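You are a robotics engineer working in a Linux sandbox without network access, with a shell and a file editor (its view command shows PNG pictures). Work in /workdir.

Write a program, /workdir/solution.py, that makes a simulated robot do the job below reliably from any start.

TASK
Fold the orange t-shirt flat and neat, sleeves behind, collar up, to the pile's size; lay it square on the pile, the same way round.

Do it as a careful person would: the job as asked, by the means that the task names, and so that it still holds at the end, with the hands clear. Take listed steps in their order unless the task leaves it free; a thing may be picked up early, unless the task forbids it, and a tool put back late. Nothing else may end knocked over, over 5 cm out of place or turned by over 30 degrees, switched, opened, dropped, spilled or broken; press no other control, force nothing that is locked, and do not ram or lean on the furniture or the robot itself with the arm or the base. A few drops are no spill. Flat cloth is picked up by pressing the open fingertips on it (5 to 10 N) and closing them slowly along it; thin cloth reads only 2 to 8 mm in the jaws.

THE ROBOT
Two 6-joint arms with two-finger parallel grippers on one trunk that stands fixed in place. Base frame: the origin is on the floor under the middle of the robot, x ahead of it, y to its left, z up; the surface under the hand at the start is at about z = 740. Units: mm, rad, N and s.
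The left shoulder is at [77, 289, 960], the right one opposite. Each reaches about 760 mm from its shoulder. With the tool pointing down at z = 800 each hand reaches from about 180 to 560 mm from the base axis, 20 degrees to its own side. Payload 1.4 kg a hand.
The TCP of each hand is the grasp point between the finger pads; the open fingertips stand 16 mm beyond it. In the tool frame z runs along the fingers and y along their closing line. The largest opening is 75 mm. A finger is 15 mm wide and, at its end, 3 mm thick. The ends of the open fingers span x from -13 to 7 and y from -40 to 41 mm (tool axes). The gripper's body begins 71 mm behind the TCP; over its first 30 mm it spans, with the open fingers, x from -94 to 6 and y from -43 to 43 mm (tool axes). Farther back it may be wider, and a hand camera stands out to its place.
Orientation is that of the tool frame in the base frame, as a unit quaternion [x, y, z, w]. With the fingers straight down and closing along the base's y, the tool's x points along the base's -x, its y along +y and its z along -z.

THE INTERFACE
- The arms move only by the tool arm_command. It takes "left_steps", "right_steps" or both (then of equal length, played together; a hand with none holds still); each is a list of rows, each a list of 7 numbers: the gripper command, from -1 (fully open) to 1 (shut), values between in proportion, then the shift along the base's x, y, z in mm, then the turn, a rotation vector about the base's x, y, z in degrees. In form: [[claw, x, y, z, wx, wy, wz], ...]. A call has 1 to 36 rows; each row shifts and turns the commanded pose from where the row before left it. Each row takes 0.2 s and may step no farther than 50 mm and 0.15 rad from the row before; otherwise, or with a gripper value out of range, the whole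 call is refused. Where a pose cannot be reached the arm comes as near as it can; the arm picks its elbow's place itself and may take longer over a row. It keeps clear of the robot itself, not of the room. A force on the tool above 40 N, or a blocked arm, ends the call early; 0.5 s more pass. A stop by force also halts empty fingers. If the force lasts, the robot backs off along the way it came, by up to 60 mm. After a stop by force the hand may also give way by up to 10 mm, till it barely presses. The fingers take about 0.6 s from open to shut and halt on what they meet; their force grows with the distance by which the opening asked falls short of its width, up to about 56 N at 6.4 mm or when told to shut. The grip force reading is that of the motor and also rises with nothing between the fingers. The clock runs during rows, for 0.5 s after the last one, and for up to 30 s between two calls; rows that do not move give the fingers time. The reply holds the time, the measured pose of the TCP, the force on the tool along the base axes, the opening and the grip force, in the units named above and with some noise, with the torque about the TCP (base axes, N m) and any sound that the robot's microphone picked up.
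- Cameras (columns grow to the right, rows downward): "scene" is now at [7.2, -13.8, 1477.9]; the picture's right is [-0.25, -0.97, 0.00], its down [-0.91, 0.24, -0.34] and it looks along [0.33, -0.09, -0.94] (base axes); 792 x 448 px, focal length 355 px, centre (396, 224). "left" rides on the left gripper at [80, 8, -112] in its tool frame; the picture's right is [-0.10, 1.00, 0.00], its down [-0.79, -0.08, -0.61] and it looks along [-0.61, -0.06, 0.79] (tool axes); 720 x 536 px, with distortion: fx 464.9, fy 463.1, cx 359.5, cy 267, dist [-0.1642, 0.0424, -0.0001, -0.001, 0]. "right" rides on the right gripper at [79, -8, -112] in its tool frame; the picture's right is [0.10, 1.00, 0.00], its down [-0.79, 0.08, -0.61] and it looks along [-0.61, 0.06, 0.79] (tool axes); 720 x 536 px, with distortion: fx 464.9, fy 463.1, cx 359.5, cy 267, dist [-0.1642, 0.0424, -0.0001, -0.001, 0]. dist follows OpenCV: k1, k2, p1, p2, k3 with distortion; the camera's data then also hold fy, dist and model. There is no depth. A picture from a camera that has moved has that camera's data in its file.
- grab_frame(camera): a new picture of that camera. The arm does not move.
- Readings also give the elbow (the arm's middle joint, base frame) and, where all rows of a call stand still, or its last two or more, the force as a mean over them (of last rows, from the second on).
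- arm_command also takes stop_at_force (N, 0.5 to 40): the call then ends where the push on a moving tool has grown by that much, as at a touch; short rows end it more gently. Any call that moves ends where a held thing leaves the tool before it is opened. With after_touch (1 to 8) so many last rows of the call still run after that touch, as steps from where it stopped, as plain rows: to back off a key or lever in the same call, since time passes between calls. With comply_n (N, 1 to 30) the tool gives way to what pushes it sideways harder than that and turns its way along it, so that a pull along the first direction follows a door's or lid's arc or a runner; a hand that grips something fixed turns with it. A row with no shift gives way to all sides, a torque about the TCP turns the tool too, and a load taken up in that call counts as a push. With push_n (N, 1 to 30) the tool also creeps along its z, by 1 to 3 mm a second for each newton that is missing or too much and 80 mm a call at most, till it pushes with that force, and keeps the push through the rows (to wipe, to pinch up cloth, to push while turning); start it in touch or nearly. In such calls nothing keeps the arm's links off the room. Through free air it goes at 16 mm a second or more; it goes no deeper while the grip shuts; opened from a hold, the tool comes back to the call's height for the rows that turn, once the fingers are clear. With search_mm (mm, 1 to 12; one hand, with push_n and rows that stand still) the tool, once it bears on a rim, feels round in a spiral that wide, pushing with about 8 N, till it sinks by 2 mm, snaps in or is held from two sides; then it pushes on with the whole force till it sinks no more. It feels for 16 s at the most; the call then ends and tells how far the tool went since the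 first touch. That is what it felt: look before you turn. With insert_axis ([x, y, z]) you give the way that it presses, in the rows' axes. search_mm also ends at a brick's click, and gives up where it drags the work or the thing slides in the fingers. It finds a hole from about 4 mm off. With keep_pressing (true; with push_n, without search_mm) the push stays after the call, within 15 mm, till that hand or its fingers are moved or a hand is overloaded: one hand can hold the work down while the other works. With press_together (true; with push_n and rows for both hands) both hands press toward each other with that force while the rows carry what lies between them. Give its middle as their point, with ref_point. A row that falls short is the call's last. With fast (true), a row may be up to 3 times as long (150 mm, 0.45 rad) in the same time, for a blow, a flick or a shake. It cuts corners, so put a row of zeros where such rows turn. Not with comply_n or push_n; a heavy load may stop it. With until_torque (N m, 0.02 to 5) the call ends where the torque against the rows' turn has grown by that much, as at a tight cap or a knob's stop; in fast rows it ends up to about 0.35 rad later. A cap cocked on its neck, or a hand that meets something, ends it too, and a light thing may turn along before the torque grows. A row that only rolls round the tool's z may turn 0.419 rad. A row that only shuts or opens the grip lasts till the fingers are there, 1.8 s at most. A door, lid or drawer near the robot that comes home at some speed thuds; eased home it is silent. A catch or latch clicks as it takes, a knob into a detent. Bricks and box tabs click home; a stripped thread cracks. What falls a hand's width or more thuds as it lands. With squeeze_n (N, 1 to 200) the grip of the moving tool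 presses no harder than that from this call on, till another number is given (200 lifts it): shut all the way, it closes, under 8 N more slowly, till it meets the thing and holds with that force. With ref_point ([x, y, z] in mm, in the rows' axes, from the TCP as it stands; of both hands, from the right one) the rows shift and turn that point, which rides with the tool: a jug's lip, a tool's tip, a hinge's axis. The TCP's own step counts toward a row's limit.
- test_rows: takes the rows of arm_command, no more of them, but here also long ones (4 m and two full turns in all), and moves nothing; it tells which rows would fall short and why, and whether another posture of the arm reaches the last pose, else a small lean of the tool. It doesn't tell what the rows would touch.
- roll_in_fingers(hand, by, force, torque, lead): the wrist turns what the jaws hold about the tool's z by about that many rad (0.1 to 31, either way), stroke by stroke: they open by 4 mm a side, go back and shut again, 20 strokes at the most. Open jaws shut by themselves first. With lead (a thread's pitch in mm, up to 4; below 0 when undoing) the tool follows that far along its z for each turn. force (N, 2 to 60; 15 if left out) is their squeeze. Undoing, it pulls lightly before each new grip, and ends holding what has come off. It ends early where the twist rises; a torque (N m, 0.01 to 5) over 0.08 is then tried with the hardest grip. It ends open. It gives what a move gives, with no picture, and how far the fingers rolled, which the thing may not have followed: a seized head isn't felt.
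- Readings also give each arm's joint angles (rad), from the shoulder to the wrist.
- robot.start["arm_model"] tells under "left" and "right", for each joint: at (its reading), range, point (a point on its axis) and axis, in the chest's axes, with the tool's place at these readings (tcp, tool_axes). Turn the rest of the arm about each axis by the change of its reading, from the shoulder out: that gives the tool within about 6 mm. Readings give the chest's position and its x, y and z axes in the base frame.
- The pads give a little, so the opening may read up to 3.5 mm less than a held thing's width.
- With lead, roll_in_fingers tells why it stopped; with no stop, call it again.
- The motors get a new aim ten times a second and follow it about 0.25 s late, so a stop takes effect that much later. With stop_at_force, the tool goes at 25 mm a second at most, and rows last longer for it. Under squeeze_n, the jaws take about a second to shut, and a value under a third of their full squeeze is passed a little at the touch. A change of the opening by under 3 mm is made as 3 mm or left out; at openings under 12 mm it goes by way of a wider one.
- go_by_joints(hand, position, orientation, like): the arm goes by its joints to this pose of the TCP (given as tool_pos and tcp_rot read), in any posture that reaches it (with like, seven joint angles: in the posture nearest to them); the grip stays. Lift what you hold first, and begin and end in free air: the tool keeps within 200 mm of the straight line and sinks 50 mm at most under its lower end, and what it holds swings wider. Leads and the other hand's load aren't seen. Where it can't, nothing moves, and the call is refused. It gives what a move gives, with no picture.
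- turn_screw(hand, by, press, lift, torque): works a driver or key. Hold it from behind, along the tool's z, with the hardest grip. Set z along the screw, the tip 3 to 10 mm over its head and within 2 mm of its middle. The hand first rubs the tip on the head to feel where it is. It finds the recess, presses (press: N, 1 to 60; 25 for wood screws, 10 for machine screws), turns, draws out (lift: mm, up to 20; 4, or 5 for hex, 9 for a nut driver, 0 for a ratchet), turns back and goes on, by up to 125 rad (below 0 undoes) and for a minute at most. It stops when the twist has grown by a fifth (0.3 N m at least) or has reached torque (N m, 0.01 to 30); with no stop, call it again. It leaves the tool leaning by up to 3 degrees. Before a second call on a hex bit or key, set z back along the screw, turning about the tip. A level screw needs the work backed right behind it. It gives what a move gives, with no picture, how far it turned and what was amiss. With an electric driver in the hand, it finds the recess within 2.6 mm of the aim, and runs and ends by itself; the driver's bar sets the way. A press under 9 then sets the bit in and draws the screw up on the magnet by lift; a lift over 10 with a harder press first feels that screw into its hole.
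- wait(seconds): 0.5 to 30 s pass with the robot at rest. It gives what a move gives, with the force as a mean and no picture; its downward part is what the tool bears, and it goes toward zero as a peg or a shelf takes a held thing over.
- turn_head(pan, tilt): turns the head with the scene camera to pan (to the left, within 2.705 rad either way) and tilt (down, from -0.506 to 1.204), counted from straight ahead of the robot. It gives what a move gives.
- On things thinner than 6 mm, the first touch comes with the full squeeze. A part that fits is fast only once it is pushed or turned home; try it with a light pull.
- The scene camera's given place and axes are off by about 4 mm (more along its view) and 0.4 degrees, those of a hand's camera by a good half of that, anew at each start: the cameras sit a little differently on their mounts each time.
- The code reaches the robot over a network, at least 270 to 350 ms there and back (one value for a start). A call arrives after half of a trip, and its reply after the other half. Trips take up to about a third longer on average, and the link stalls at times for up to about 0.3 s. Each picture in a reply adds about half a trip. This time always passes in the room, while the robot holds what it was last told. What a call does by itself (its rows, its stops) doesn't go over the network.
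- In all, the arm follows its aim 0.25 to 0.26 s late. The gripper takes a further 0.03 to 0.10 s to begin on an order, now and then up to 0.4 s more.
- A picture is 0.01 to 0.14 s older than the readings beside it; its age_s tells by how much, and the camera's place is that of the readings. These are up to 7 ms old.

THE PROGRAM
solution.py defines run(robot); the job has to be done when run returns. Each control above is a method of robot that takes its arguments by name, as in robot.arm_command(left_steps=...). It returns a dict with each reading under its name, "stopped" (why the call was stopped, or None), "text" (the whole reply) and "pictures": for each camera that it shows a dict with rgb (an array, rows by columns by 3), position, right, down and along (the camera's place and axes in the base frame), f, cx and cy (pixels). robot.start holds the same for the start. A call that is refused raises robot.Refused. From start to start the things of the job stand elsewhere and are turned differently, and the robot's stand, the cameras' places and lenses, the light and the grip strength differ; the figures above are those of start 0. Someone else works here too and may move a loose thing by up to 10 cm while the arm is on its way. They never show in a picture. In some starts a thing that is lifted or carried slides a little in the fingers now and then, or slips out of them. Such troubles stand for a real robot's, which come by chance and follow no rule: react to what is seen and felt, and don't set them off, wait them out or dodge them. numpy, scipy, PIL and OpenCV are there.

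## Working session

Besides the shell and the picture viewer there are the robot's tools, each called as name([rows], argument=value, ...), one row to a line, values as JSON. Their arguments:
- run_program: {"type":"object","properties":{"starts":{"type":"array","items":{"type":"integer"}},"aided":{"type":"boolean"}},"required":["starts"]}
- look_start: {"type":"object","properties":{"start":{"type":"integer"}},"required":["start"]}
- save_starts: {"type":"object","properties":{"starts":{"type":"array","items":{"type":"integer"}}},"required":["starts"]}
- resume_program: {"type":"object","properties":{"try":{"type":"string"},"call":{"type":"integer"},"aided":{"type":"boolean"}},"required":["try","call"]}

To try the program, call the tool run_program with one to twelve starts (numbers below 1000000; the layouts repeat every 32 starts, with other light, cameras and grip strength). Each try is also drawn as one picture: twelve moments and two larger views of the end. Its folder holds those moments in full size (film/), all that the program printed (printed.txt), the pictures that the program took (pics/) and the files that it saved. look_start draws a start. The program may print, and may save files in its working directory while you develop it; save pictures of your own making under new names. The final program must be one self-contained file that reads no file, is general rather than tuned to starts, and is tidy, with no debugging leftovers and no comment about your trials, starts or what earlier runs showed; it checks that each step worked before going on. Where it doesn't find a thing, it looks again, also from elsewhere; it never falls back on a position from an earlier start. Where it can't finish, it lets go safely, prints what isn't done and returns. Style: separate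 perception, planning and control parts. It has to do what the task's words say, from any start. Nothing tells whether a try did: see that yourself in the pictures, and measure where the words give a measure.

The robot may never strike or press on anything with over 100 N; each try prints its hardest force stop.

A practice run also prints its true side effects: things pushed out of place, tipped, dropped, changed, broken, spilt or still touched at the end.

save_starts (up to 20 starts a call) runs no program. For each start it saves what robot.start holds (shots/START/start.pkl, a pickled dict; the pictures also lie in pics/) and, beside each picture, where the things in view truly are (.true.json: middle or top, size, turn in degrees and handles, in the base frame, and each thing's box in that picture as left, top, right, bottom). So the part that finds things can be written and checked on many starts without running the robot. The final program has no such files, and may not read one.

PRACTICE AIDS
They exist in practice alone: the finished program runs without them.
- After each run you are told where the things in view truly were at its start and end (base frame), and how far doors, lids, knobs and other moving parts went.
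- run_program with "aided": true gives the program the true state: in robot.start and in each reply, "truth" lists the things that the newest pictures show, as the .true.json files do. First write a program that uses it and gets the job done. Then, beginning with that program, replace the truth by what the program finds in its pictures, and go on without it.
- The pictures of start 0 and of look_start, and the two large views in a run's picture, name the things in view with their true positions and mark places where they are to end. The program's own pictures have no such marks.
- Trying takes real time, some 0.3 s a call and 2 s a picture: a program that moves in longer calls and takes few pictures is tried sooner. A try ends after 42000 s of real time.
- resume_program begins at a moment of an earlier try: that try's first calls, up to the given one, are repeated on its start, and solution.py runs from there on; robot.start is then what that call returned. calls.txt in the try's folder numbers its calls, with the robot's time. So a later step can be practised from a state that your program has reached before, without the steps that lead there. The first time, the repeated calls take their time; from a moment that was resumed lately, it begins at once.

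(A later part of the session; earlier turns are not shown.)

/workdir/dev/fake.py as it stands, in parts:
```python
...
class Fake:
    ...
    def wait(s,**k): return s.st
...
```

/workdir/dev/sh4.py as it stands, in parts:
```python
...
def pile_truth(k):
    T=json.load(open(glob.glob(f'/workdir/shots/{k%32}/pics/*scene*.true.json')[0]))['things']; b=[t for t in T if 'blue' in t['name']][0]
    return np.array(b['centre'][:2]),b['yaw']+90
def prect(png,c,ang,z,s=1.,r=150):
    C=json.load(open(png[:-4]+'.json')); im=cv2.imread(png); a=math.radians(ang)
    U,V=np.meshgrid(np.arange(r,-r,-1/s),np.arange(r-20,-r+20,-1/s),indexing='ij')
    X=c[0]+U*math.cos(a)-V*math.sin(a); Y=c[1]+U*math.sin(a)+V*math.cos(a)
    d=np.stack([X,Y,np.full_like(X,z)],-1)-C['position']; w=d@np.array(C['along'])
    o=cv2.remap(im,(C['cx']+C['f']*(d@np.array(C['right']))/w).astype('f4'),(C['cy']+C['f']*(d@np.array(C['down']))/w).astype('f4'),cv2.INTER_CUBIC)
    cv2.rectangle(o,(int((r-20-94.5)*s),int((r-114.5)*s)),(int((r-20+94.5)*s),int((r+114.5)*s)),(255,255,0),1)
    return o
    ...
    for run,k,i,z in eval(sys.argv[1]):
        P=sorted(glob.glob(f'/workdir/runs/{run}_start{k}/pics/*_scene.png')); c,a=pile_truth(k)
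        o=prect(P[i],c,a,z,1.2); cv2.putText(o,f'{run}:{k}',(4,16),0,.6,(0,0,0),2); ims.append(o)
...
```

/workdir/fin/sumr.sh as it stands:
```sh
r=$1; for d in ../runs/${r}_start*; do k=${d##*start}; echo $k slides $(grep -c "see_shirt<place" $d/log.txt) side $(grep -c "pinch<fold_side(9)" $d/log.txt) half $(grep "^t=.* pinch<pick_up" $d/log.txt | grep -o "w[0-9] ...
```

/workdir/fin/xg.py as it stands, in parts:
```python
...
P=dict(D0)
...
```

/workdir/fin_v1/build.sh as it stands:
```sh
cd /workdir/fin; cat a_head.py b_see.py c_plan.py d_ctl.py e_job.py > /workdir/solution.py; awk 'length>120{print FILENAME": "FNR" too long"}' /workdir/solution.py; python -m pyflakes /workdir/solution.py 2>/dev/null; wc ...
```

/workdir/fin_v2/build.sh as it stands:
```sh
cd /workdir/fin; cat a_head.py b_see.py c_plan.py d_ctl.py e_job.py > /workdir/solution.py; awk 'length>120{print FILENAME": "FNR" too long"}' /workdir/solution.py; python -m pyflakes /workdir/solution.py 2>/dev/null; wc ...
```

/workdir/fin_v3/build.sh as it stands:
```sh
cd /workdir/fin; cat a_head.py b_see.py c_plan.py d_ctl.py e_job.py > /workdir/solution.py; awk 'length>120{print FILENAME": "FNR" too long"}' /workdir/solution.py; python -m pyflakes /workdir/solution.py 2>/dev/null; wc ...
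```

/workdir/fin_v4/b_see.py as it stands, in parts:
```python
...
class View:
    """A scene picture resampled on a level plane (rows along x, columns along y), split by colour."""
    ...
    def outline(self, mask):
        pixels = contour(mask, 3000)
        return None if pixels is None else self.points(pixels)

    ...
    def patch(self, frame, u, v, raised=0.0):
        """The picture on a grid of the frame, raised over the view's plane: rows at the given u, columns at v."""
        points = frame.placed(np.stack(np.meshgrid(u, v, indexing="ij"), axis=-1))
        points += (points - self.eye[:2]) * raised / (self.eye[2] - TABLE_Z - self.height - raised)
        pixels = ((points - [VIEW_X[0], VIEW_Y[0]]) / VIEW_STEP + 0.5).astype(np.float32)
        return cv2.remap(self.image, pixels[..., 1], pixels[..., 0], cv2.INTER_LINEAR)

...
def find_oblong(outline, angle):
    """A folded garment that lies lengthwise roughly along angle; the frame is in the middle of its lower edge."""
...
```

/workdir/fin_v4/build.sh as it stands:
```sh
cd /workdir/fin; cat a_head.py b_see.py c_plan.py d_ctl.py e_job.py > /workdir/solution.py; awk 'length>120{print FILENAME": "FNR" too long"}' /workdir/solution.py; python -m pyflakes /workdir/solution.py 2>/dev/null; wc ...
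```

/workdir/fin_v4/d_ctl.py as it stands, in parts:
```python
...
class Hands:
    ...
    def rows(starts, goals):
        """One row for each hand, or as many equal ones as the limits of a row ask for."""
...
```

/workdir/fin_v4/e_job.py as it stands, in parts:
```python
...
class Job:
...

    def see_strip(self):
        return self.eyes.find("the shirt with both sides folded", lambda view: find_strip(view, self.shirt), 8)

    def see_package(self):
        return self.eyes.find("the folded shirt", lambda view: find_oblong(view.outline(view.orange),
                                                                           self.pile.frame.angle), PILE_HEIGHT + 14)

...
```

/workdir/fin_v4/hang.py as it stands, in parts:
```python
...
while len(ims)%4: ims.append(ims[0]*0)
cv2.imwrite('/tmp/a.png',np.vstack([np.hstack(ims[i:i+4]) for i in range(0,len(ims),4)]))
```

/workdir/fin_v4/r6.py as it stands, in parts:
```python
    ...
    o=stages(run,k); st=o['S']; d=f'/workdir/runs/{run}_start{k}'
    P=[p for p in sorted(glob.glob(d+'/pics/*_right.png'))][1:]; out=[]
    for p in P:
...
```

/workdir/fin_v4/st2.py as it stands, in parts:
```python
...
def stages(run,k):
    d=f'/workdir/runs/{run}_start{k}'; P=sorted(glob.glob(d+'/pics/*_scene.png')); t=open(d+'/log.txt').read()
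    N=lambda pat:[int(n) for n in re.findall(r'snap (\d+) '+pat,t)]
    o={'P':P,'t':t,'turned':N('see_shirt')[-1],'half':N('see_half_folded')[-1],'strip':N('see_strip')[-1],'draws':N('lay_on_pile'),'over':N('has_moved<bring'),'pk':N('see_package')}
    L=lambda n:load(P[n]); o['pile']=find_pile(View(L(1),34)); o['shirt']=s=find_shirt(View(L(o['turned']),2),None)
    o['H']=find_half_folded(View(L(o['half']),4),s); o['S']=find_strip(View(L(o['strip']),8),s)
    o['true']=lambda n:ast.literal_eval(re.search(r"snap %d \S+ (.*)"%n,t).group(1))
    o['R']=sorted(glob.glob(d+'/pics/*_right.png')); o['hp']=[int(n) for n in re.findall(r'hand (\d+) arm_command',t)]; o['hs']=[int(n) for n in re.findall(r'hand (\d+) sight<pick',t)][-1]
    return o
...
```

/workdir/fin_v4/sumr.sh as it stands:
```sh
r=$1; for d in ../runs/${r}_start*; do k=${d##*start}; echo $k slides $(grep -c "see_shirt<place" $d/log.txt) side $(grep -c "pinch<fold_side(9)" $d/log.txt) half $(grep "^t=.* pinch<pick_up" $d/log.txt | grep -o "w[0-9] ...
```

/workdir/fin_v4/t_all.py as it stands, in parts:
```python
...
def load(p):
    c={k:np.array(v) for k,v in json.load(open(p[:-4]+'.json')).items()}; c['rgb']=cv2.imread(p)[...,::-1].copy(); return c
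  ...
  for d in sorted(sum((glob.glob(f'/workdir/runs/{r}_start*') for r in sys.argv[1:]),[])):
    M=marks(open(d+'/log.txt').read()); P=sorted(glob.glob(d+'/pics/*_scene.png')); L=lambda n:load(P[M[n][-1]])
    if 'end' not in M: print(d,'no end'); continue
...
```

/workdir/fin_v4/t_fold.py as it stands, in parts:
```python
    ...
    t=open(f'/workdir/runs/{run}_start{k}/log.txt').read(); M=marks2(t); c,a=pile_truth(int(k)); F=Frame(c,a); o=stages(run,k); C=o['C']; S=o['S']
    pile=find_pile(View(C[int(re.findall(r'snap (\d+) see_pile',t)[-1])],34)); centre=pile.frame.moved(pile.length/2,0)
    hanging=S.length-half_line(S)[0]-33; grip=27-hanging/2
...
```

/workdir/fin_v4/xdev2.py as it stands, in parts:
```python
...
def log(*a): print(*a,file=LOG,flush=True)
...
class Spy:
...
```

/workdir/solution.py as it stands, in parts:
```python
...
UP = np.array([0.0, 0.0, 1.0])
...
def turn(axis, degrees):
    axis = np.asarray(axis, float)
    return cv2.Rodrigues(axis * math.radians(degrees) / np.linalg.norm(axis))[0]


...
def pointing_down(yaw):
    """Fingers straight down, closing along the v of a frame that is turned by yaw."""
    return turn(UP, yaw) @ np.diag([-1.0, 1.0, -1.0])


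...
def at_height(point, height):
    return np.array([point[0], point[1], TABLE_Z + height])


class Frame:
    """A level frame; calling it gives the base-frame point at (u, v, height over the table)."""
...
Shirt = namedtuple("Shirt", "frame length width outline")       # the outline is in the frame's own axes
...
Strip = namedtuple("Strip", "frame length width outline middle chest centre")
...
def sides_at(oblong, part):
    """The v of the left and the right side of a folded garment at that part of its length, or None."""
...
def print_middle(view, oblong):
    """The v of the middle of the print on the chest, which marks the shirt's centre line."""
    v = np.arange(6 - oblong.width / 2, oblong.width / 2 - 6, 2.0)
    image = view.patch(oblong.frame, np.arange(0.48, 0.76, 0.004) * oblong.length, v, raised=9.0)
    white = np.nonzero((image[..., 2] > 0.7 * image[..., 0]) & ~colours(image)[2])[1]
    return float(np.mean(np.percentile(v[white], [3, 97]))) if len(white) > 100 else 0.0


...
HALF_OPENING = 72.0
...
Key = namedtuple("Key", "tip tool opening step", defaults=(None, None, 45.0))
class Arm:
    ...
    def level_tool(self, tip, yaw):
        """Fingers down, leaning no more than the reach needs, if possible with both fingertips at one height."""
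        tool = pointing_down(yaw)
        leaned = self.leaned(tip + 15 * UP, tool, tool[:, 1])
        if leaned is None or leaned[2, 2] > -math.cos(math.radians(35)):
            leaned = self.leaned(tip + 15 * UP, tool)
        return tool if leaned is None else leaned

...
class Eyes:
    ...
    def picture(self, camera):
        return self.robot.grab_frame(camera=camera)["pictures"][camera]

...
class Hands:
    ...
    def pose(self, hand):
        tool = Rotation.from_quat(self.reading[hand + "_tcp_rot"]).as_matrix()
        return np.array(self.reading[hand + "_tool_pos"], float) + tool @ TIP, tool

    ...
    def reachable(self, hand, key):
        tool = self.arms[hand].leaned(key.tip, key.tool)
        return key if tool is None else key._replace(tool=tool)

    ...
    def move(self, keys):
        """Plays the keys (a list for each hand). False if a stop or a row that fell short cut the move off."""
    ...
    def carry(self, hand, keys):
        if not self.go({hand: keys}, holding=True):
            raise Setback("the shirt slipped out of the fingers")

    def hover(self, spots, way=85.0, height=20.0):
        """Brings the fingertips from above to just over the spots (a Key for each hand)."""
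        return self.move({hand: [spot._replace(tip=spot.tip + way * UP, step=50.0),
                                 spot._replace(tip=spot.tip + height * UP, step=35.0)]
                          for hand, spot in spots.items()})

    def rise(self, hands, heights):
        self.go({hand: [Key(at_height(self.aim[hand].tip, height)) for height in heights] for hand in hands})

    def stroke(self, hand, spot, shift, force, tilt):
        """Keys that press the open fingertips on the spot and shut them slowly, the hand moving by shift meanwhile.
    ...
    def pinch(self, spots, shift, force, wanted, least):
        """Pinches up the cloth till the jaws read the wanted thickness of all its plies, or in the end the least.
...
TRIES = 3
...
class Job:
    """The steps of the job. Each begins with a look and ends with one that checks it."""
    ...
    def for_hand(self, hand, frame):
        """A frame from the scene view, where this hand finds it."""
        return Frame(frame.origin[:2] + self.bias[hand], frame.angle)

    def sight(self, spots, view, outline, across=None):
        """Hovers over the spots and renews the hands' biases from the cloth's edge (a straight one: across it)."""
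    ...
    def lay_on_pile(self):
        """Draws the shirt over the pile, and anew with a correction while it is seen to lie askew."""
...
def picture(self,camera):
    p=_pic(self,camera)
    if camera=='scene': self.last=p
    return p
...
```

run_program(starts=[1,4,5,7,10,12,15,21,24,27,28,29], aided=true)

```text
start 1: the program ran to its end; ended at 159 s after 83 calls; force stops 0; side effects: none; picture: runs/028_start1/film.png
truly, at the start (base frame, mm): orange t-shirt middle [482.0, 81.0, 742.0], its own corners (two of the hem, then the upper outer ends) [[282.0, 284.0, 742.0], [226.0, -45.0, 742.0], [553.0, -187.0, 743.0], [637.0, 310.0, 743.0]], the middle of its top edge [682.0, 47.0, 742.0], 100% lying open; folded blue t-shirt middle [368.0, -380.0, 771.0], turned -91.0 degrees; folded white t-shirt middle [366.0, -378.0, 750.0], turned -94.0 degrees
truly, at the end (base frame, mm): orange t-shirt middle [358.0, -372.0, 797.0], its own corners (two of the hem, then the upper outer ends) [[444.0, -358.0, 795.0], [481.0, -445.0, 778.0], [392.0, -313.0, 803.0], [387.0, -427.0, 788.0]], the middle of its top edge [466.0, -361.0, 806.0], 25% lying open; folded blue t-shirt middle [368.0, -380.0, 771.0], turned -91.0 degrees; folded white t-shirt middle [366.0, -378.0, 750.0], turned -94.0 degrees
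1 {'W': 182, 'to': 40, 'at': (0,), 'flop': 0, 'direct': 0, 'open': 72.0}
The shirt is folded and lies on the pile: against the pile its length differs by 8 mm, its width by -1 mm, its edges by up to 7 mm and its direction by -9 degrees

start 4: the program ran to its end; ended at 168 s after 87 calls; force stops 0; side effects: none; picture: runs/028_start4/film.png
truly, at the start (base frame, mm): orange t-shirt middle [424.0, 20.0, 742.0], its own corners (two of the hem, then the upper outer ends) [[199.0, 194.0, 742.0], [187.0, -139.0, 742.0], [530.0, -237.0, 743.0], [548.0, 268.0, 743.0]], the middle of its top edge [627.0, 12.0, 742.0], 100% lying open; folded blue t-shirt middle [435.0, -399.0, 771.0], turned -93.0 degrees; folded white t-shirt middle [433.0, -399.0, 750.0], turned -95.0 degrees
truly, at the end (base frame, mm): orange t-shirt middle [438.0, -390.0, 794.0], its own corners (two of the hem, then the upper outer ends) [[540.0, -357.0, 787.0], [522.0, -428.0, 783.0], [499.0, -517.0, 746.0], [552.0, -400.0, 791.0]], the middle of its top edge [503.0, -441.0, 785.0], 28% lying open; folded blue t-shirt middle [434.0, -399.0, 771.0], turned -93.0 degrees; folded white t-shirt middle [433.0, -399.0, 750.0], turned -95.0 degrees
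4 {'W': 182, 'to': 28, 'at': (0,), 'flop': 0, 'direct': 0, 'open': 72.0}
Not done: the shirt lies on the pile, but a pleat is left in it: against the pile its length differs by 8 mm, its width by 15 mm, its edges by up to 9 mm and its direction by -8 degrees

start 5: the program ran to its end; ended at 182 s after 91 calls; force stops 0; side effects: none; picture: runs/028_start5/film.png
truly, at the start (base frame, mm): orange t-shirt middle [489.0, 18.0, 742.0], its own corners (two of the hem, then the upper outer ends) [[230.0, 138.0, 742.0], [293.0, -189.0, 742.0], [649.0, -208.0, 743.0], [554.0, 287.0, 743.0]], the middle of its top edge [688.0, 56.0, 742.0], 100% lying open; folded blue t-shirt middle [482.0, -393.0, 771.0], turned -107.0 degrees; folded white t-shirt middle [480.0, -389.0, 750.0], turned -110.0 degrees
truly, at the end (base frame, mm): orange t-shirt middle [467.0, -386.0, 796.0], its own corners (two of the hem, then the upper outer ends) [[561.0, -404.0, 791.0], [536.0, -505.0, 788.0], [554.0, -410.0, 796.0], [482.0, -432.0, 789.0]], the middle of its top edge [558.0, -423.0, 788.0], 26% lying open; folded blue t-shirt middle [482.0, -393.0, 771.0], turned -107.0 degrees; folded white t-shirt middle [480.0, -389.0, 750.0], turned -110.0 degrees
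5 {'W': 182, 'to': 42, 'at': (-36, 36), 'flop': 0, 'direct': 0, 'open': 72.0}
The shirt is folded and lies on the pile: against the pile its length differs by 15 mm, its width by 25 mm, its edges by up to 20 mm and its direction by -15 degrees

start 7: the program ran to its end; ended at 174 s after 87 calls; force stops 0; side effects: none; picture: runs/028_start7/film.png
truly, at the start (base frame, mm): orange t-shirt middle [489.0, 106.0, 742.0], its own corners (two of the hem, then the upper outer ends) [[250.0, 262.0, 742.0], [265.0, -71.0, 742.0], [615.0, -141.0, 743.0], [593.0, 363.0, 743.0]], the middle of its top edge [692.0, 115.0, 742.0], 100% lying open; folded blue t-shirt middle [515.0, -362.0, 771.0], turned -98.0 degrees; folded white t-shirt middle [513.0, -364.0, 750.0], turned -101.0 degrees
truly, at the end (base frame, mm): orange t-shirt middle [515.0, -350.0, 792.0], its own corners (two of the hem, then the upper outer ends) [[625.0, -408.0, 795.0], [575.0, -415.0, 788.0], [574.0, -323.0, 792.0], [655.0, -318.0, 749.0]], the middle of its top edge [569.0, -431.0, 791.0], 28% lying open; folded blue t-shirt middle [515.0, -362.0, 771.0], turned -98.0 degrees; folded white t-shirt middle [513.0, -364.0, 750.0], turned -101.0 degrees
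7 {'W': 182, 'to': 30, 'at': (0,), 'flop': 25, 'direct': 0, 'open': 72.0}
Not done: the shirt does not lie neatly on the pile: against the pile its length differs by 35 mm, its width by 46 mm, its edges by up to 28 mm and its direction by -20 degrees

start 10: the program ran to its end; ended at 175 s after 91 calls; force stops 0; side effects: none; picture: runs/028_start10/film.png
truly, at the start (base frame, mm): orange t-shirt middle [451.0, 2.0, 742.0], its own corners (two of the hem, then the upper outer ends) [[274.0, 226.0, 742.0], [182.0, -94.0, 742.0], [492.0, -272.0, 743.0], [631.0, 213.0, 743.0]], the middle of its top edge [646.0, -54.0, 742.0], 100% lying open; folded blue t-shirt middle [342.0, -426.0, 771.0], turned -82.0 degrees; folded white t-shirt middle [342.0, -418.0, 750.0], turned -85.0 degrees
truly, at the end (base frame, mm): orange t-shirt middle [338.0, -410.0, 795.0], its own corners (two of the hem, then the upper outer ends) [[454.0, -369.0, 785.0], [409.0, -446.0, 790.0], [391.0, -374.0, 800.0], [457.0, -353.0, 775.0]], the middle of its top edge [425.0, -446.0, 795.0], 27% lying open; folded blue t-shirt middle [342.0, -426.0, 771.0], turned -82.0 degrees; folded white t-shirt middle [342.0, -418.0, 750.0], turned -85.0 degrees
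10 {'W': 172, 'to': 48, 'at': (0,), 'flop': 0, 'direct': 0, 'open': 72.0}
Not done: the shirt does not lie neatly on the pile: against the pile its length differs by 33 mm, its width by 31 mm, its edges by up to 35 mm and its direction by 1 degrees

start 12: the program ran to its end; ended at 172 s after 86 calls; force stops 0; side effects: none; picture: runs/028_start12/film.png
truly, at the start (base frame, mm): orange t-shirt middle [482.0, 161.0, 742.0], its own corners (two of the hem, then the upper outer ends) [[276.0, 358.0, 742.0], [230.0, 28.0, 742.0], [561.0, -105.0, 743.0], [631.0, 395.0, 743.0]], the middle of its top edge [683.0, 133.0, 742.0], 100% lying open; folded blue t-shirt middle [363.0, -308.0, 771.0], turned -102.0 degrees; folded white t-shirt middle [361.0, -308.0, 750.0], turned -105.0 degrees
truly, at the end (base frame, mm): orange t-shirt middle [367.0, -307.0, 790.0], its own corners (two of the hem, then the upper outer ends) [[445.0, -292.0, 793.0], [376.0, -451.0, 753.0], [439.0, -417.0, 741.0], [416.0, -332.0, 791.0]], the middle of its top edge [481.0, -302.0, 790.0], 32% lying open; folded blue t-shirt middle [362.0, -305.0, 771.0], turned -105.0 degrees; folded white t-shirt middle [361.0, -302.0, 750.0], turned -107.0 degrees
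12 {'W': 172, 'to': 38, 'at': (0,), 'flop': 0, 'direct': 0, 'open': 72.0}
Not done: the shirt does not lie neatly on the pile: against the pile its length differs by 7 mm, its width by 62 mm, its edges by up to 31 mm and its direction by -11 degrees

start 15: the program ran to its end; ended at 179 s after 91 calls; force stops 0; side effects: none; picture: runs/028_start15/film.png
truly, at the start (base frame, mm): orange t-shirt middle [501.0, 125.0, 742.0], its own corners (two of the hem, then the upper outer ends) [[269.0, 290.0, 742.0], [271.0, -43.0, 742.0], [618.0, -127.0, 743.0], [614.0, 378.0, 743.0]], the middle of its top edge [704.0, 126.0, 742.0], 100% lying open; folded blue t-shirt middle [437.0, -388.0, 771.0], turned -96.0 degrees; folded white t-shirt middle [436.0, -390.0, 750.0], turned -98.0 degrees
truly, at the end (base frame, mm): orange t-shirt middle [420.0, -379.0, 796.0], its own corners (two of the hem, then the upper outer ends) [[491.0, -387.0, 795.0], [505.0, -420.0, 789.0], [513.0, -350.0, 786.0], [475.0, -427.0, 792.0]], the middle of its top edge [527.0, -386.0, 783.0], 27% lying open; folded blue t-shirt middle [437.0, -388.0, 771.0], turned -96.0 degrees; folded white t-shirt middle [436.0, -390.0, 750.0], turned -98.0 degrees
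15 {'W': 172, 'to': 50, 'at': (-36, 36), 'flop': 0, 'direct': 0, 'open': 72.0}
Not done: the shirt lies on the pile, but a pleat is left in it: against the pile its length differs by 23 mm, its width by 23 mm, its edges by up to 19 mm and its direction by 5 degrees

start 21: the program ran to its end; ended at 177 s after 88 calls; force stops 0; side effects: none; picture: runs/028_start21/film.png
truly, at the start (base frame, mm): orange t-shirt middle [463.0, 86.0, 742.0], its own corners (two of the hem, then the upper outer ends) [[307.0, 324.0, 742.0], [187.0, 14.0, 742.0], [479.0, -191.0, 743.0], [661.0, 280.0, 743.0]], the middle of its top edge [652.0, 12.0, 742.0], 100% lying open; folded blue t-shirt middle [414.0, -378.0, 771.0], turned -103.0 degrees; folded white t-shirt middle [412.0, -376.0, 750.0], turned -106.0 degrees
truly, at the end (base frame, mm): orange t-shirt middle [423.0, -350.0, 797.0], its own corners (two of the hem, then the upper outer ends) [[526.0, -353.0, 787.0], [438.0, -478.0, 791.0], [518.0, -432.0, 783.0], [547.0, -364.0, 782.0]], the middle of its top edge [461.0, -430.0, 805.0], 24% lying open; folded blue t-shirt middle [414.0, -373.0, 771.0], turned -106.0 degrees; folded white t-shirt middle [412.0, -370.0, 750.0], turned -108.0 degrees
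truly, parts that move: washing machine start button slides from 0 (shut) to 2 (open) mm: -0 at the start, -0 to -0 on the way, -0 at the end
21 {'W': 180, 'to': 40, 'at': (0,), 'flop': 0, 'direct': 62, 'open': 72.0}
Not done: the shirt does not lie neatly on the pile: against the pile its length differs by 10 mm, its width by 22 mm, its edges by up to 26 mm and its direction by 8 degrees

start 24: the program ran to its end; ended at 224 s after 107 calls; force stops 0; side effects: none; picture: runs/028_start24/film.png
truly, at the start (base frame, mm): orange t-shirt middle [471.0, 95.0, 742.0], its own corners (two of the hem, then the upper outer ends) [[231.0, 249.0, 742.0], [249.0, -84.0, 742.0], [599.0, -151.0, 743.0], [572.0, 353.0, 743.0]], the middle of its top edge [674.0, 106.0, 742.0], 100% lying open; folded blue t-shirt middle [413.0, -346.0, 771.0], turned -94.0 degrees; folded white t-shirt middle [411.0, -346.0, 750.0], turned -97.0 degrees
truly, at the end (base frame, mm): orange t-shirt middle [418.0, -331.0, 794.0], its own corners (two of the hem, then the upper outer ends) [[518.0, -384.0, 786.0], [488.0, -393.0, 785.0], [493.0, -352.0, 796.0], [535.0, -282.0, 748.0]], the middle of its top edge [480.0, -412.0, 786.0], 28% lying open; folded blue t-shirt middle [413.0, -346.0, 771.0], turned -94.0 degrees; folded white t-shirt middle [411.0, -346.0, 750.0], turned -97.0 degrees
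24 {'W': 182, 'to': 40, 'at': (0,), 'flop': 0, 'direct': 0, 'open': 55.0}
Not done: the shirt does not lie neatly on the pile: against the pile its length differs by 4 mm, its width by 45 mm, its edges by up to 37 mm and its direction by -2 degrees

start 27: the program ran to its end; ended at 154 s after 81 calls; force stops 0; side effects: none; picture: runs/028_start27/film.png
truly, at the start (base frame, mm): orange t-shirt middle [513.0, 77.0, 742.0], its own corners (two of the hem, then the upper outer ends) [[252.0, 191.0, 742.0], [321.0, -134.0, 742.0], [678.0, -146.0, 743.0], [572.0, 348.0, 743.0]], the middle of its top edge [711.0, 120.0, 742.0], 100% lying open; folded blue t-shirt middle [394.0, -336.0, 771.0], turned -94.0 degrees; folded white t-shirt middle [392.0, -336.0, 750.0], turned -96.0 degrees
truly, at the end (base frame, mm): orange t-shirt middle [383.0, -333.0, 794.0], its own corners (two of the hem, then the upper outer ends) [[479.0, -338.0, 792.0], [473.0, -359.0, 793.0], [448.0, -289.0, 797.0], [442.0, -369.0, 794.0]], the middle of its top edge [489.0, -352.0, 786.0], 27% lying open; folded blue t-shirt middle [394.0, -336.0, 771.0], turned -94.0 degrees; folded white t-shirt middle [392.0, -336.0, 750.0], turned -96.0 degrees
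27 {'W': 165, 'to': 55, 'at': (0,), 'flop': 0, 'direct': 0, 'open': 72.0}
The shirt is folded and lies on the pile: against the pile its length differs by 9 mm, its width by 12 mm, its edges by up to 7 mm and its direction by -0 degrees

start 28: the program ran to its end; ended at 167 s after 87 calls; force stops 0; side effects: none; picture: runs/028_start28/film.png
truly, at the start (base frame, mm): orange t-shirt middle [495.0, 124.0, 742.0], its own corners (two of the hem, then the upper outer ends) [[254.0, 277.0, 742.0], [274.0, -56.0, 742.0], [625.0, -121.0, 743.0], [595.0, 383.0, 743.0]], the middle of its top edge [698.0, 136.0, 742.0], 100% lying open; folded blue t-shirt middle [447.0, -328.0, 771.0], turned -81.0 degrees; folded white t-shirt middle [447.0, -319.0, 750.0], turned -84.0 degrees
truly, at the end (base frame, mm): orange t-shirt middle [439.0, -312.0, 794.0], its own corners (two of the hem, then the upper outer ends) [[520.0, -266.0, 786.0], [559.0, -362.0, 783.0], [569.0, -385.0, 778.0], [475.0, -321.0, 798.0]], the middle of its top edge [525.0, -263.0, 795.0], 30% lying open; folded blue t-shirt middle [447.0, -327.0, 771.0], turned -81.0 degrees; folded white t-shirt middle [447.0, -319.0, 750.0], turned -84.0 degrees
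28 {'W': 182, 'to': 32, 'at': (-36, 36), 'flop': 0, 'direct': 0, 'open': 72.0}
Not done: the shirt does not lie neatly on the pile: against the pile its length differs by 18 mm, its width by 37 mm, its edges by up to 30 mm and its direction by -10 degrees

start 29: the program ran to its end; ended at 191 s after 95 calls; force stops 0; side effects: none; picture: runs/028_start29/film.png
truly, at the start (base frame, mm): orange t-shirt middle [436.0, 47.0, 742.0], its own corners (two of the hem, then the upper outer ends) [[200.0, 207.0, 742.0], [210.0, -126.0, 742.0], [558.0, -202.0, 743.0], [544.0, 303.0, 743.0]], the middle of its top edge [639.0, 53.0, 742.0], 100% lying open; folded blue t-shirt middle [373.0, -344.0, 771.0], turned -98.0 degrees; folded white t-shirt middle [371.0, -346.0, 750.0], turned -101.0 degrees
truly, at the end (base frame, mm): orange t-shirt middle [361.0, -319.0, 794.0], its own corners (two of the hem, then the upper outer ends) [[495.0, -355.0, 794.0], [399.0, -414.0, 792.0], [405.0, -287.0, 798.0], [500.0, -293.0, 745.0]], the middle of its top edge [421.0, -369.0, 798.0], 27% lying open; folded blue t-shirt middle [372.0, -343.0, 771.0], turned -98.0 degrees; folded white t-shirt middle [371.0, -346.0, 750.0], turned -101.0 degrees
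truly, parts that move: washing machine start button slides from 0 (shut) to 2 (open) mm: -0 at the start, -0 to -0 on the way, -0 at the end
29 {'W': 176, 'to': 36, 'at': (0,), 'flop': 18, 'direct': 0, 'open': 72.0}
Not done: the shirt does not lie neatly on the pile: against the pile its length differs by 52 mm, its width by 25 mm, its edges by up to 38 mm and its direction by 4 degrees
```

```bash
cd /workdir/fin; bash sumr.sh 028; grep -h "^strip" ../runs/028_start*/log.txt | cut -c1-150; cat > g1.py <<'E'
from t_all import *
import re
from sh4 import pile_truth,prect
run=sys.argv[1]; rows=[]; H=200
for k in sys.argv[2:]:
    d=f'/workdir/runs/{run}_start{k}'; P=sorted(glob.glob(d+'/pics/*_scene.png')); R=sorted(glob.glob(d+'/pics/*_right.png')); t=open(d+'/log.txt').read()
    N=lambda pat:[int(n) for n in re.findall(r'snap (\d+) '+pat,t)]
    c,a=pile_truth(int(k)); s=N('see_strip')[-1]
    v=View(load(P[s]),8); ob=find_oblong(v.outline(v.orange),94)
    ims=[View(load(P[n]),8).patch(ob.frame,np.linspace(470,-20,H),np.linspace(125,-125,102)).astype('u1')[...,::-1] for n in [s]+(N('pick_up')or[s])[:1]]
    hs=[int(n) for n in re.findall(r'hand (\d+) pick_up',t)][-2:] or [len(R)-1]*2
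    for n in hs: ims.append(cv2.resize(cv2.imread(R[n])[100:470,130:600],(254,H),interpolation=cv2.INTER_AREA))
    n=N('has_moved<bring')[0]; im=cv2.imread(P[n]); ims.append(cv2.resize(im[0:260,400:640],(185,H)))
    pk=N('see_package')
    for i in [N('lay_on_pile')[0],pk[0],pk[-1]]:
        im=prect(P[i],c,a,795,H/300,150); cv2.putText(im,f'{k}:{i}',(12,12),0,.45,(0,0,0),1); ims.append(im[:H])
    rows.append(np.hstack(ims))
cv2.imwrite('/tmp/a.png',np.vstack(rows))
E
python g1.py 028 1 4 5 7 10 12; cp /tmp/a.png /tmp/b.png; python g1.py 028 15 21 24 27 28 29
```

```text
1 slides 2 side 2 half w7.8 hang w7.6 w7.6 w7.6 w7.3 w5.3 w5.3 draws 2
10 slides 2 side 2 half w3.6 w7.6 hang w6.7 w6.7 w6.7 w6.5 w6.5 w6.5 w6.5 w6.5 draws 3
12 slides 2 side 2 half w6.7 hang w6.5 w6.1 w6.1 w6.1 w6.1 w4.8 w4.8 w4.8 draws 3
15 slides 2 side 3 half w7.7 hang w7.7 w7.4 w7.0 w7.0 w7.0 w7.0 draws 2
21 slides 3 side 3 half w4.5 hang w4.2 w4.2 w4.2 w4.2 w4.2 w4.2 w4.2 w4.2 draws 3
24 slides 2 side 2 half w4.2 w4.2 w4.2 w4.2 w4.2 w4.2 hang w4.2 w3.8 w3.8 w3.8 w3.8 w3.8 w3.8 w3.8 draws 3
27 slides 2 side 2 half w6.9 hang w6.6 w6.0 w6.0 w6.0 draws 1
28 slides 2 side 2 half w7.5 hang w7.0 w6.4 w6.4 w6.1 w4.6 w4.6 draws 2
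29 slides 2 side 4 half w6.8 hang w6.8 w6.8 w6.5 w6.5 w6.5 w6.5 w6.5 w6.5 draws 3
4 slides 2 side 2 half w6.5 hang w6.0 w6.0 w6.0 w6.0 w4.1 w4.1 w4.1 w4.1 draws 3
5 slides 2 side 2 half w6.4 hang w6.4 w6.4 w6.4 w6.0 w6.0 w6.0 w6.0 w6.0 draws 3
7 slides 2 side 2 half w6.1 hang w6.1 w5.8 w5.7 w5.7 w5.5 w5.5 w5.5 w5.5 draws 3
strip [ 91. -90.] [ 90. -90.] 7.73964941996071 {'W': 182, 'to': 40, 'at': (0,), 'flop': 0, 'direct': 0, 'open': 72.0}
strip [ 83. -84.] [ 93. -90.] 2.104137138077647 {'W': 172, 'to': 48, 'at': (0,), 'flop': 0, 'direct': 0, 'open': 72.0}
strip [ 90. -89.] [ 96. -94.] 2.017672456774264 {'W': 172, 'to': 38, 'at': (0,), 'flop': 0, 'direct': 0, 'open': 72.0}
strip [ 86. -85.] [ 92. -92.] 3.9806772734239004 {'W': 172, 'to': 50, 'at': (-36, 36), 'flop': 0, 'direct': 0, 'open': 72.0}
strip [ 91. -91.] [ 89. -90.] 0.175122034331622 {'W': 180, 'to': 40, 'at': (0,), 'flop': 0, 'direct': 62, 'open': 72.0}
strip [ 88. -87.] [ 93. -92.] 10.178612983573117 {'W': 182, 'to': 40, 'at': (0,), 'flop': 0, 'direct': 0, 'open': 55.0}
strip [ 84. -84.] [ 93. -93.] 3.0272312673690323 {'W': 165, 'to': 55, 'at': (0,), 'flop': 0, 'direct': 0, 'open': 72.0}
strip [ 92. -92.] [ 91. -89.] -18.858563892655923 {'W': 182, 'to': 32, 'at': (-36, 36), 'flop': 0, 'direct': 0, 'open': 72.0}
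strip [ 88. -88.] [ 90. -90.] 7.214151596716064 {'W': 176, 'to': 36, 'at': (0,), 'flop': 18, 'direct': 0, 'open': 72.0}
strip [ 94. -95.] [ 98. -91.] -22.906213752089613 {'W': 182, 'to': 28, 'at': (0,), 'flop': 0, 'direct': 0, 'open': 72.0}
strip [ 88. -89.] [ 88. -86.] 6.085486547392861 {'W': 182, 'to': 42, 'at': (-36, 36), 'flop': 0, 'direct': 0, 'open': 72.0}
strip [ 92. -91.] [ 88. -89.] -2.779287478494652 {'W': 182, 'to': 30, 'at': (0,), 'flop': 25, 'direct': 0, 'open': 72.0}
```

View /tmp/b.png

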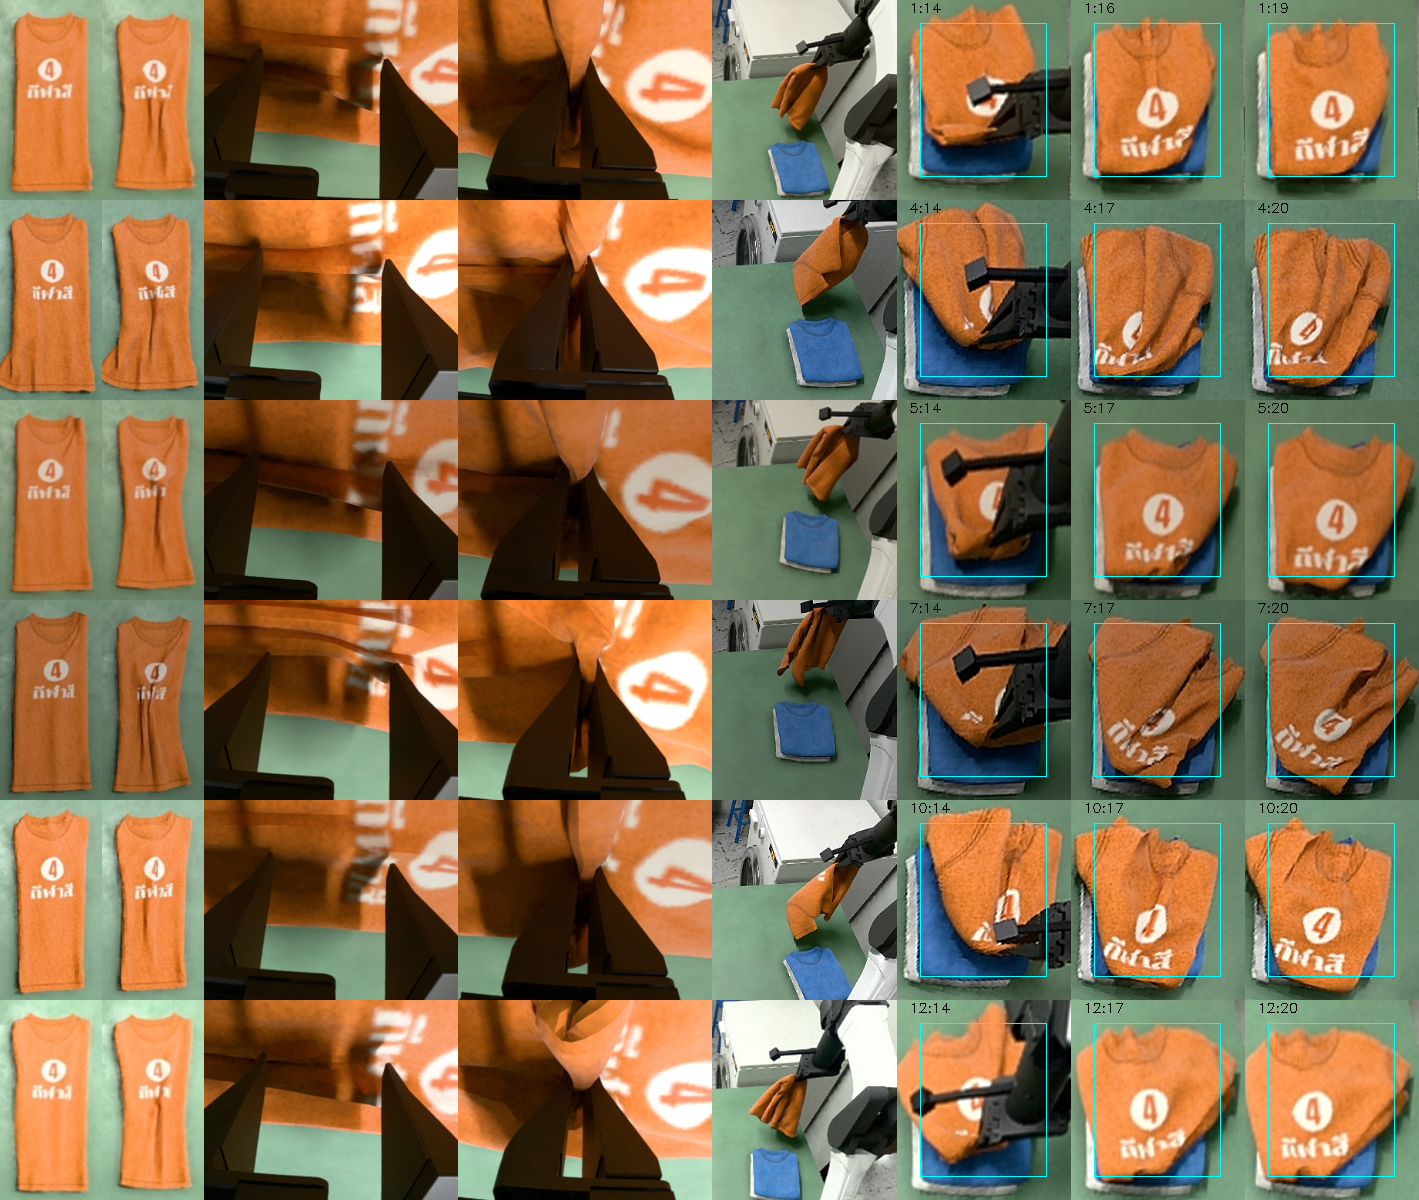

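View /tmp/a.png

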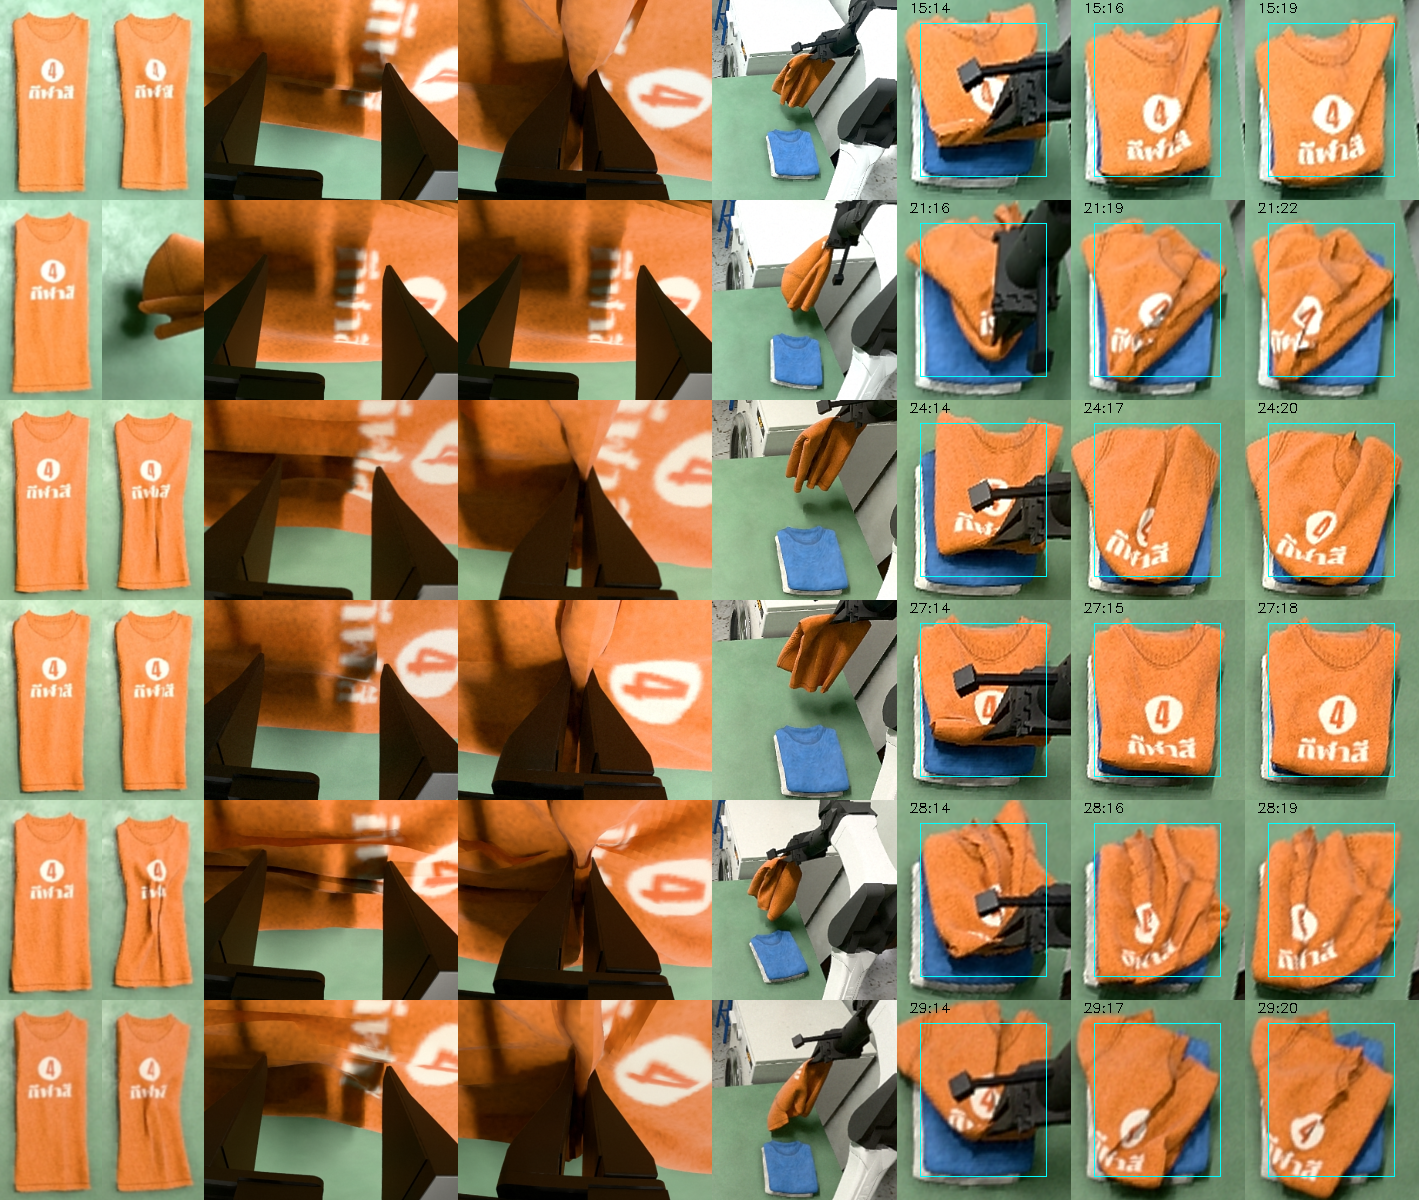

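```bash
cd /workdir/fin; for k in 1 29 15 10; do echo "== $k"; grep -n "snap\|^hand\|^t=" ../runs/028_start$k/log.txt | grep -B2 -A1 "see_strip<lay_on_pile" | cut -c1-110; done; grep -n "" ../runs/028_start1/calls.txt | sed -n 28,40p; python - <<'E'
import pickle,numpy as np
s=pickle.load(open('/workdir/shots/1/start.pkl','rb')); print(list(s)); print(s['arm_model']['right']['range'], s['chest position'])
E
head -30 ../runs/012_start6/solution.py | cut -c1-150 | tail -5; tail -12 ../runs/012_start6/solution.py | cut -c1-200
```

```text
== 1
31:snap 9 see_strip<fold_second_side<do [{'centre': [408.0, 29.0, 747.0], 'corners': [[488.0, -200.0, 742.0], 
32:snap 10 see_pile<lay_on_pile<do [{'centre': [408.0, 29.0, 747.0], 'corners': [[488.0, -200.0, 742.0], [506.
33:snap 11 see_strip<lay_on_pile<do [{'centre': [408.0, 29.0, 747.0], 'corners': [[488.0, -200.0, 742.0], [506
35:t=69.2 hover<gather(13)  | r [408.  10. 768.] F[ 1. -2.  2.] w72.0
== 29
40:snap 9 see_strip<fold_second_side<do [{'centre': [421.0, 39.0, 747.0], 'corners': [[475.0, -193.0, 762.0], 
41:snap 10 see_pile<lay_on_pile<do [{'centre': [421.0, 39.0, 747.0], 'corners': [[475.0, -193.0, 762.0], [527.
42:snap 11 see_strip<lay_on_pile<do [{'centre': [421.0, 39.0, 747.0], 'corners': [[475.0, -193.0, 762.0], [527
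44:t=90.5 hover<gather(13)  | r [416.  21. 767.] F[-6. -7.  2.] w71.4
== 15
35:snap 9 see_strip<fold_second_side<do [{'centre': [409.0, 48.0, 747.0], 'corners': [[479.0, -184.0, 745.0], 
36:snap 10 see_pile<lay_on_pile<do [{'centre': [409.0, 48.0, 747.0], 'corners': [[479.0, -184.0, 745.0], [502.
37:snap 11 see_strip<lay_on_pile<do [{'centre': [409.0, 48.0, 747.0], 'corners': [[479.0, -184.0, 745.0], [502
39:t=78.5 hover<gather(12)  | r [405. -10. 769.] F[-6. -6.  2.] w71.7
== 10
32:snap 9 see_strip<fold_second_side<do [{'centre': [419.0, 54.0, 748.0], 'corners': [[484.0, -175.0, 753.0], 
33:snap 10 see_pile<lay_on_pile<do [{'centre': [419.0, 54.0, 748.0], 'corners': [[484.0, -175.0, 753.0], [518.
34:snap 11 see_strip<lay_on_pile<do [{'centre': [419.0, 54.0, 748.0], 'corners': [[484.0, -175.0, 753.0], [518
36:t=69.6 hover<gather(13)  | r [420.  28. 772.] F[1. 1. 2.] w72.0
28:28 51.1 s arm_command
29:29 53.8 s arm_command
30:30 58.3 s arm_command
31:31 60.7 s arm_command
32:32 64.0 s arm_command
33:33 64.4 s grab_frame
34:34 64.9 s grab_frame
35:35 65.5 s grab_frame
36:36 69.2 s arm_command
37:37 71.0 s arm_command
38:38 73.3 s arm_command
39:39 75.5 s arm_command
40:40 79.4 s arm_command
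['stopped', 'text', 'time', 'left_tool_pos', 'left_tcp_rot', 'left_ft_force', 'left_moment', 'left_width', 'left_finger_force', 'left_joint angles', 'left_elbow', 'right_tool_pos', 'right_tcp_rot', 'right_ft_force', 'right_moment', 'right_width', 'right_finger_force', 'right_joint angles', 'right_elbow', 'chest position', 'chest axes', 'head pan, tilt', 'pictures', 'arm_model']
[[-2.58309, 3.01942], [-1.53589, 2.05949], [0.0, 0.0], [0.03491, 3.05433], [-1.53589, 1.53589], [0.03491, 3.10669], [-2.05949, 2.05949]] [-0.0, -0.1, 959.9]
import time
def run(robot):
    t=time.time(); print('begin',time.strftime('%H:%M:%S'),robot.start.get('time'))
    for i in range(2): robot.arm_command(right_steps=[[-1,0,0,(-1)**i*3,0,0,0]]*10)
    print('end',time.strftime('%H:%M:%S'))
import time
def run(robot):
    t=time.time(); print('begin',time.strftime('%H:%M:%S'),robot.start.get('time'))
    for i in range(2): robot.arm_command(right_steps=[[-1,0,0,(-1)**i*3,0,0,0]]*10)
    print('end',time.strftime('%H:%M:%S'))
```

```bash
cd /workdir/fin; cat > mkres.py <<'E'
# builds a resume experiment: python mkres.py START file.py "PARAMS"
import sys,pickle,subprocess,json,numpy as np
k=int(sys.argv[1]); s=pickle.load(open(f'/workdir/shots/{k%32}/start.pkl','rb'))
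subprocess.run(['bash','build.sh'])
m=json.dumps(s['arm_model'],default=lambda o:np.asarray(o).tolist())
open('/workdir/solution.py','a').write(open('xdev2.py').read()+f'\nMODEL={m}\nP=dict({sys.argv[3]})\n'+open('xr.py').read()+open(sys.argv[2]).read())
E
cat > xr.py <<'E'
def find_strip(view, shirt):
    oblong = find_oblong(view.outline(view.orange), shirt.frame.angle)
    middle, chest = sides_at(oblong, 0.48), sides_at(oblong, 0.84)
    return Strip(*oblong, middle, chest, print_middle(view, oblong))
def resumed(robot):
    r=Spy(robot); s=dict(robot.wait(seconds=0.5)); s['arm_model']=MODEL; s.setdefault('chest position',[0,0,960]); r.start=s
    job=Job(r); h=job.hands
    h.aim={'left':h.reachable('left',Key(at_height((280,490),160),pointing_down(-45),h.aim['left'].opening)),'right':h.reachable('right',Key(at_height((215,-490),210),pointing_down(20),h.aim['right'].opening))}
    job.shirt=Shirt(Frame((400,-185),94),450,331,None); return job
E
cat > xl.py <<'E'
def pick_up(self, strip, view):
    u, v = strip.length / 2 - 11, strip.middle.mean()+P.get('m',0)
    arm=self.arms['right']; H=self.hands
    frame = self.for_hand("right", strip.frame)
    upright=arm.level_tool(frame(u, 0, 2), frame.angle - 90)
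    self.sight({"right": Key(frame(u, strip.width / 2 - 35, 8), upright, HALF_OPENING)}, view, strip.outline, across=frame.v[:2])
    frame = self.for_hand("right", strip.frame)
    tool = turn(frame.u,-P['lean'])@pointing_down(frame.angle-90)
    log('strip',strip.middle,'bias',self.bias,'tool z',tool[:,2]*100,'v',frame.v*100)
    for dv,to in P.get('pre',()):
        spot=Key(frame(u,v+dv,2),upright,HALF_OPENING); H.hover({'right':spot},way=45.0)
        low=H.stroke('right',spot,np.zeros(3),9.0,0.0)[0]; H.move({'right':[low]})
        H.move({'right':[Key(low.tip-1.2*(-1)**i*UP,None,o) for i,o in enumerate([*np.arange(65,to+2,-7),to,to,to])]})
        self.eyes.picture('right'); H.rise(['right'],(15,45))
    spot = Key(frame(u, v+P['dv'], 2+7.5*math.sin(math.radians(P['lean']))), tool, P.get('open',HALF_OPENING))
    H.pinch({"right": spot}, np.zeros(3), force=10.0, wanted=2.5, least=2.5)
    self.eyes.picture('right'); self.eyes.picture('scene')
    grip, hanging = H.pose("right")[0], strip.length - u - 33
    H.carry("right", [Key(at_height(grip, 40), tool, None, 25.0), Key(at_height(grip, hanging + 95) + 15 * frame.u, tool, None, 35.0)])
    self.eyes.picture('right')
    return tool, hanging
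Job.pick_up=pick_up
def run(robot):
    global TRIES
    job=resumed(robot); TRIES=1
    job.lay_on_pile(); job.eyes.picture('scene')
E
python mkres.py 15 xl.py "lean=36,dv=-10"; grep -n "" ../runs/028_start15/calls.txt | sed -n 35,41p; grep -n "" ../runs/028_start10/calls.txt | sed -n 32,38p;  grep -n "" ../runs/028_start29/calls.txt | sed -n 40,46p
```

```text
1124 /workdir/solution.py
35:35 70.4 s arm_command
36:36 73.6 s arm_command
37:37 74.0 s grab_frame
38:38 74.5 s grab_frame
39:39 75.0 s grab_frame
40:40 78.5 s arm_command
41:41 80.1 s arm_command
32:32 61.4 s arm_command
33:33 64.8 s arm_command
34:34 65.1 s grab_frame
35:35 65.6 s grab_frame
36:36 66.0 s grab_frame
37:37 69.6 s arm_command
38:38 71.4 s arm_command
40:40 81.9 s arm_command
41:41 85.2 s arm_command
42:42 85.6 s grab_frame
43:43 86.2 s grab_frame
44:44 86.8 s grab_frame
45:45 90.5 s arm_command
46:46 92.4 s arm_command
```

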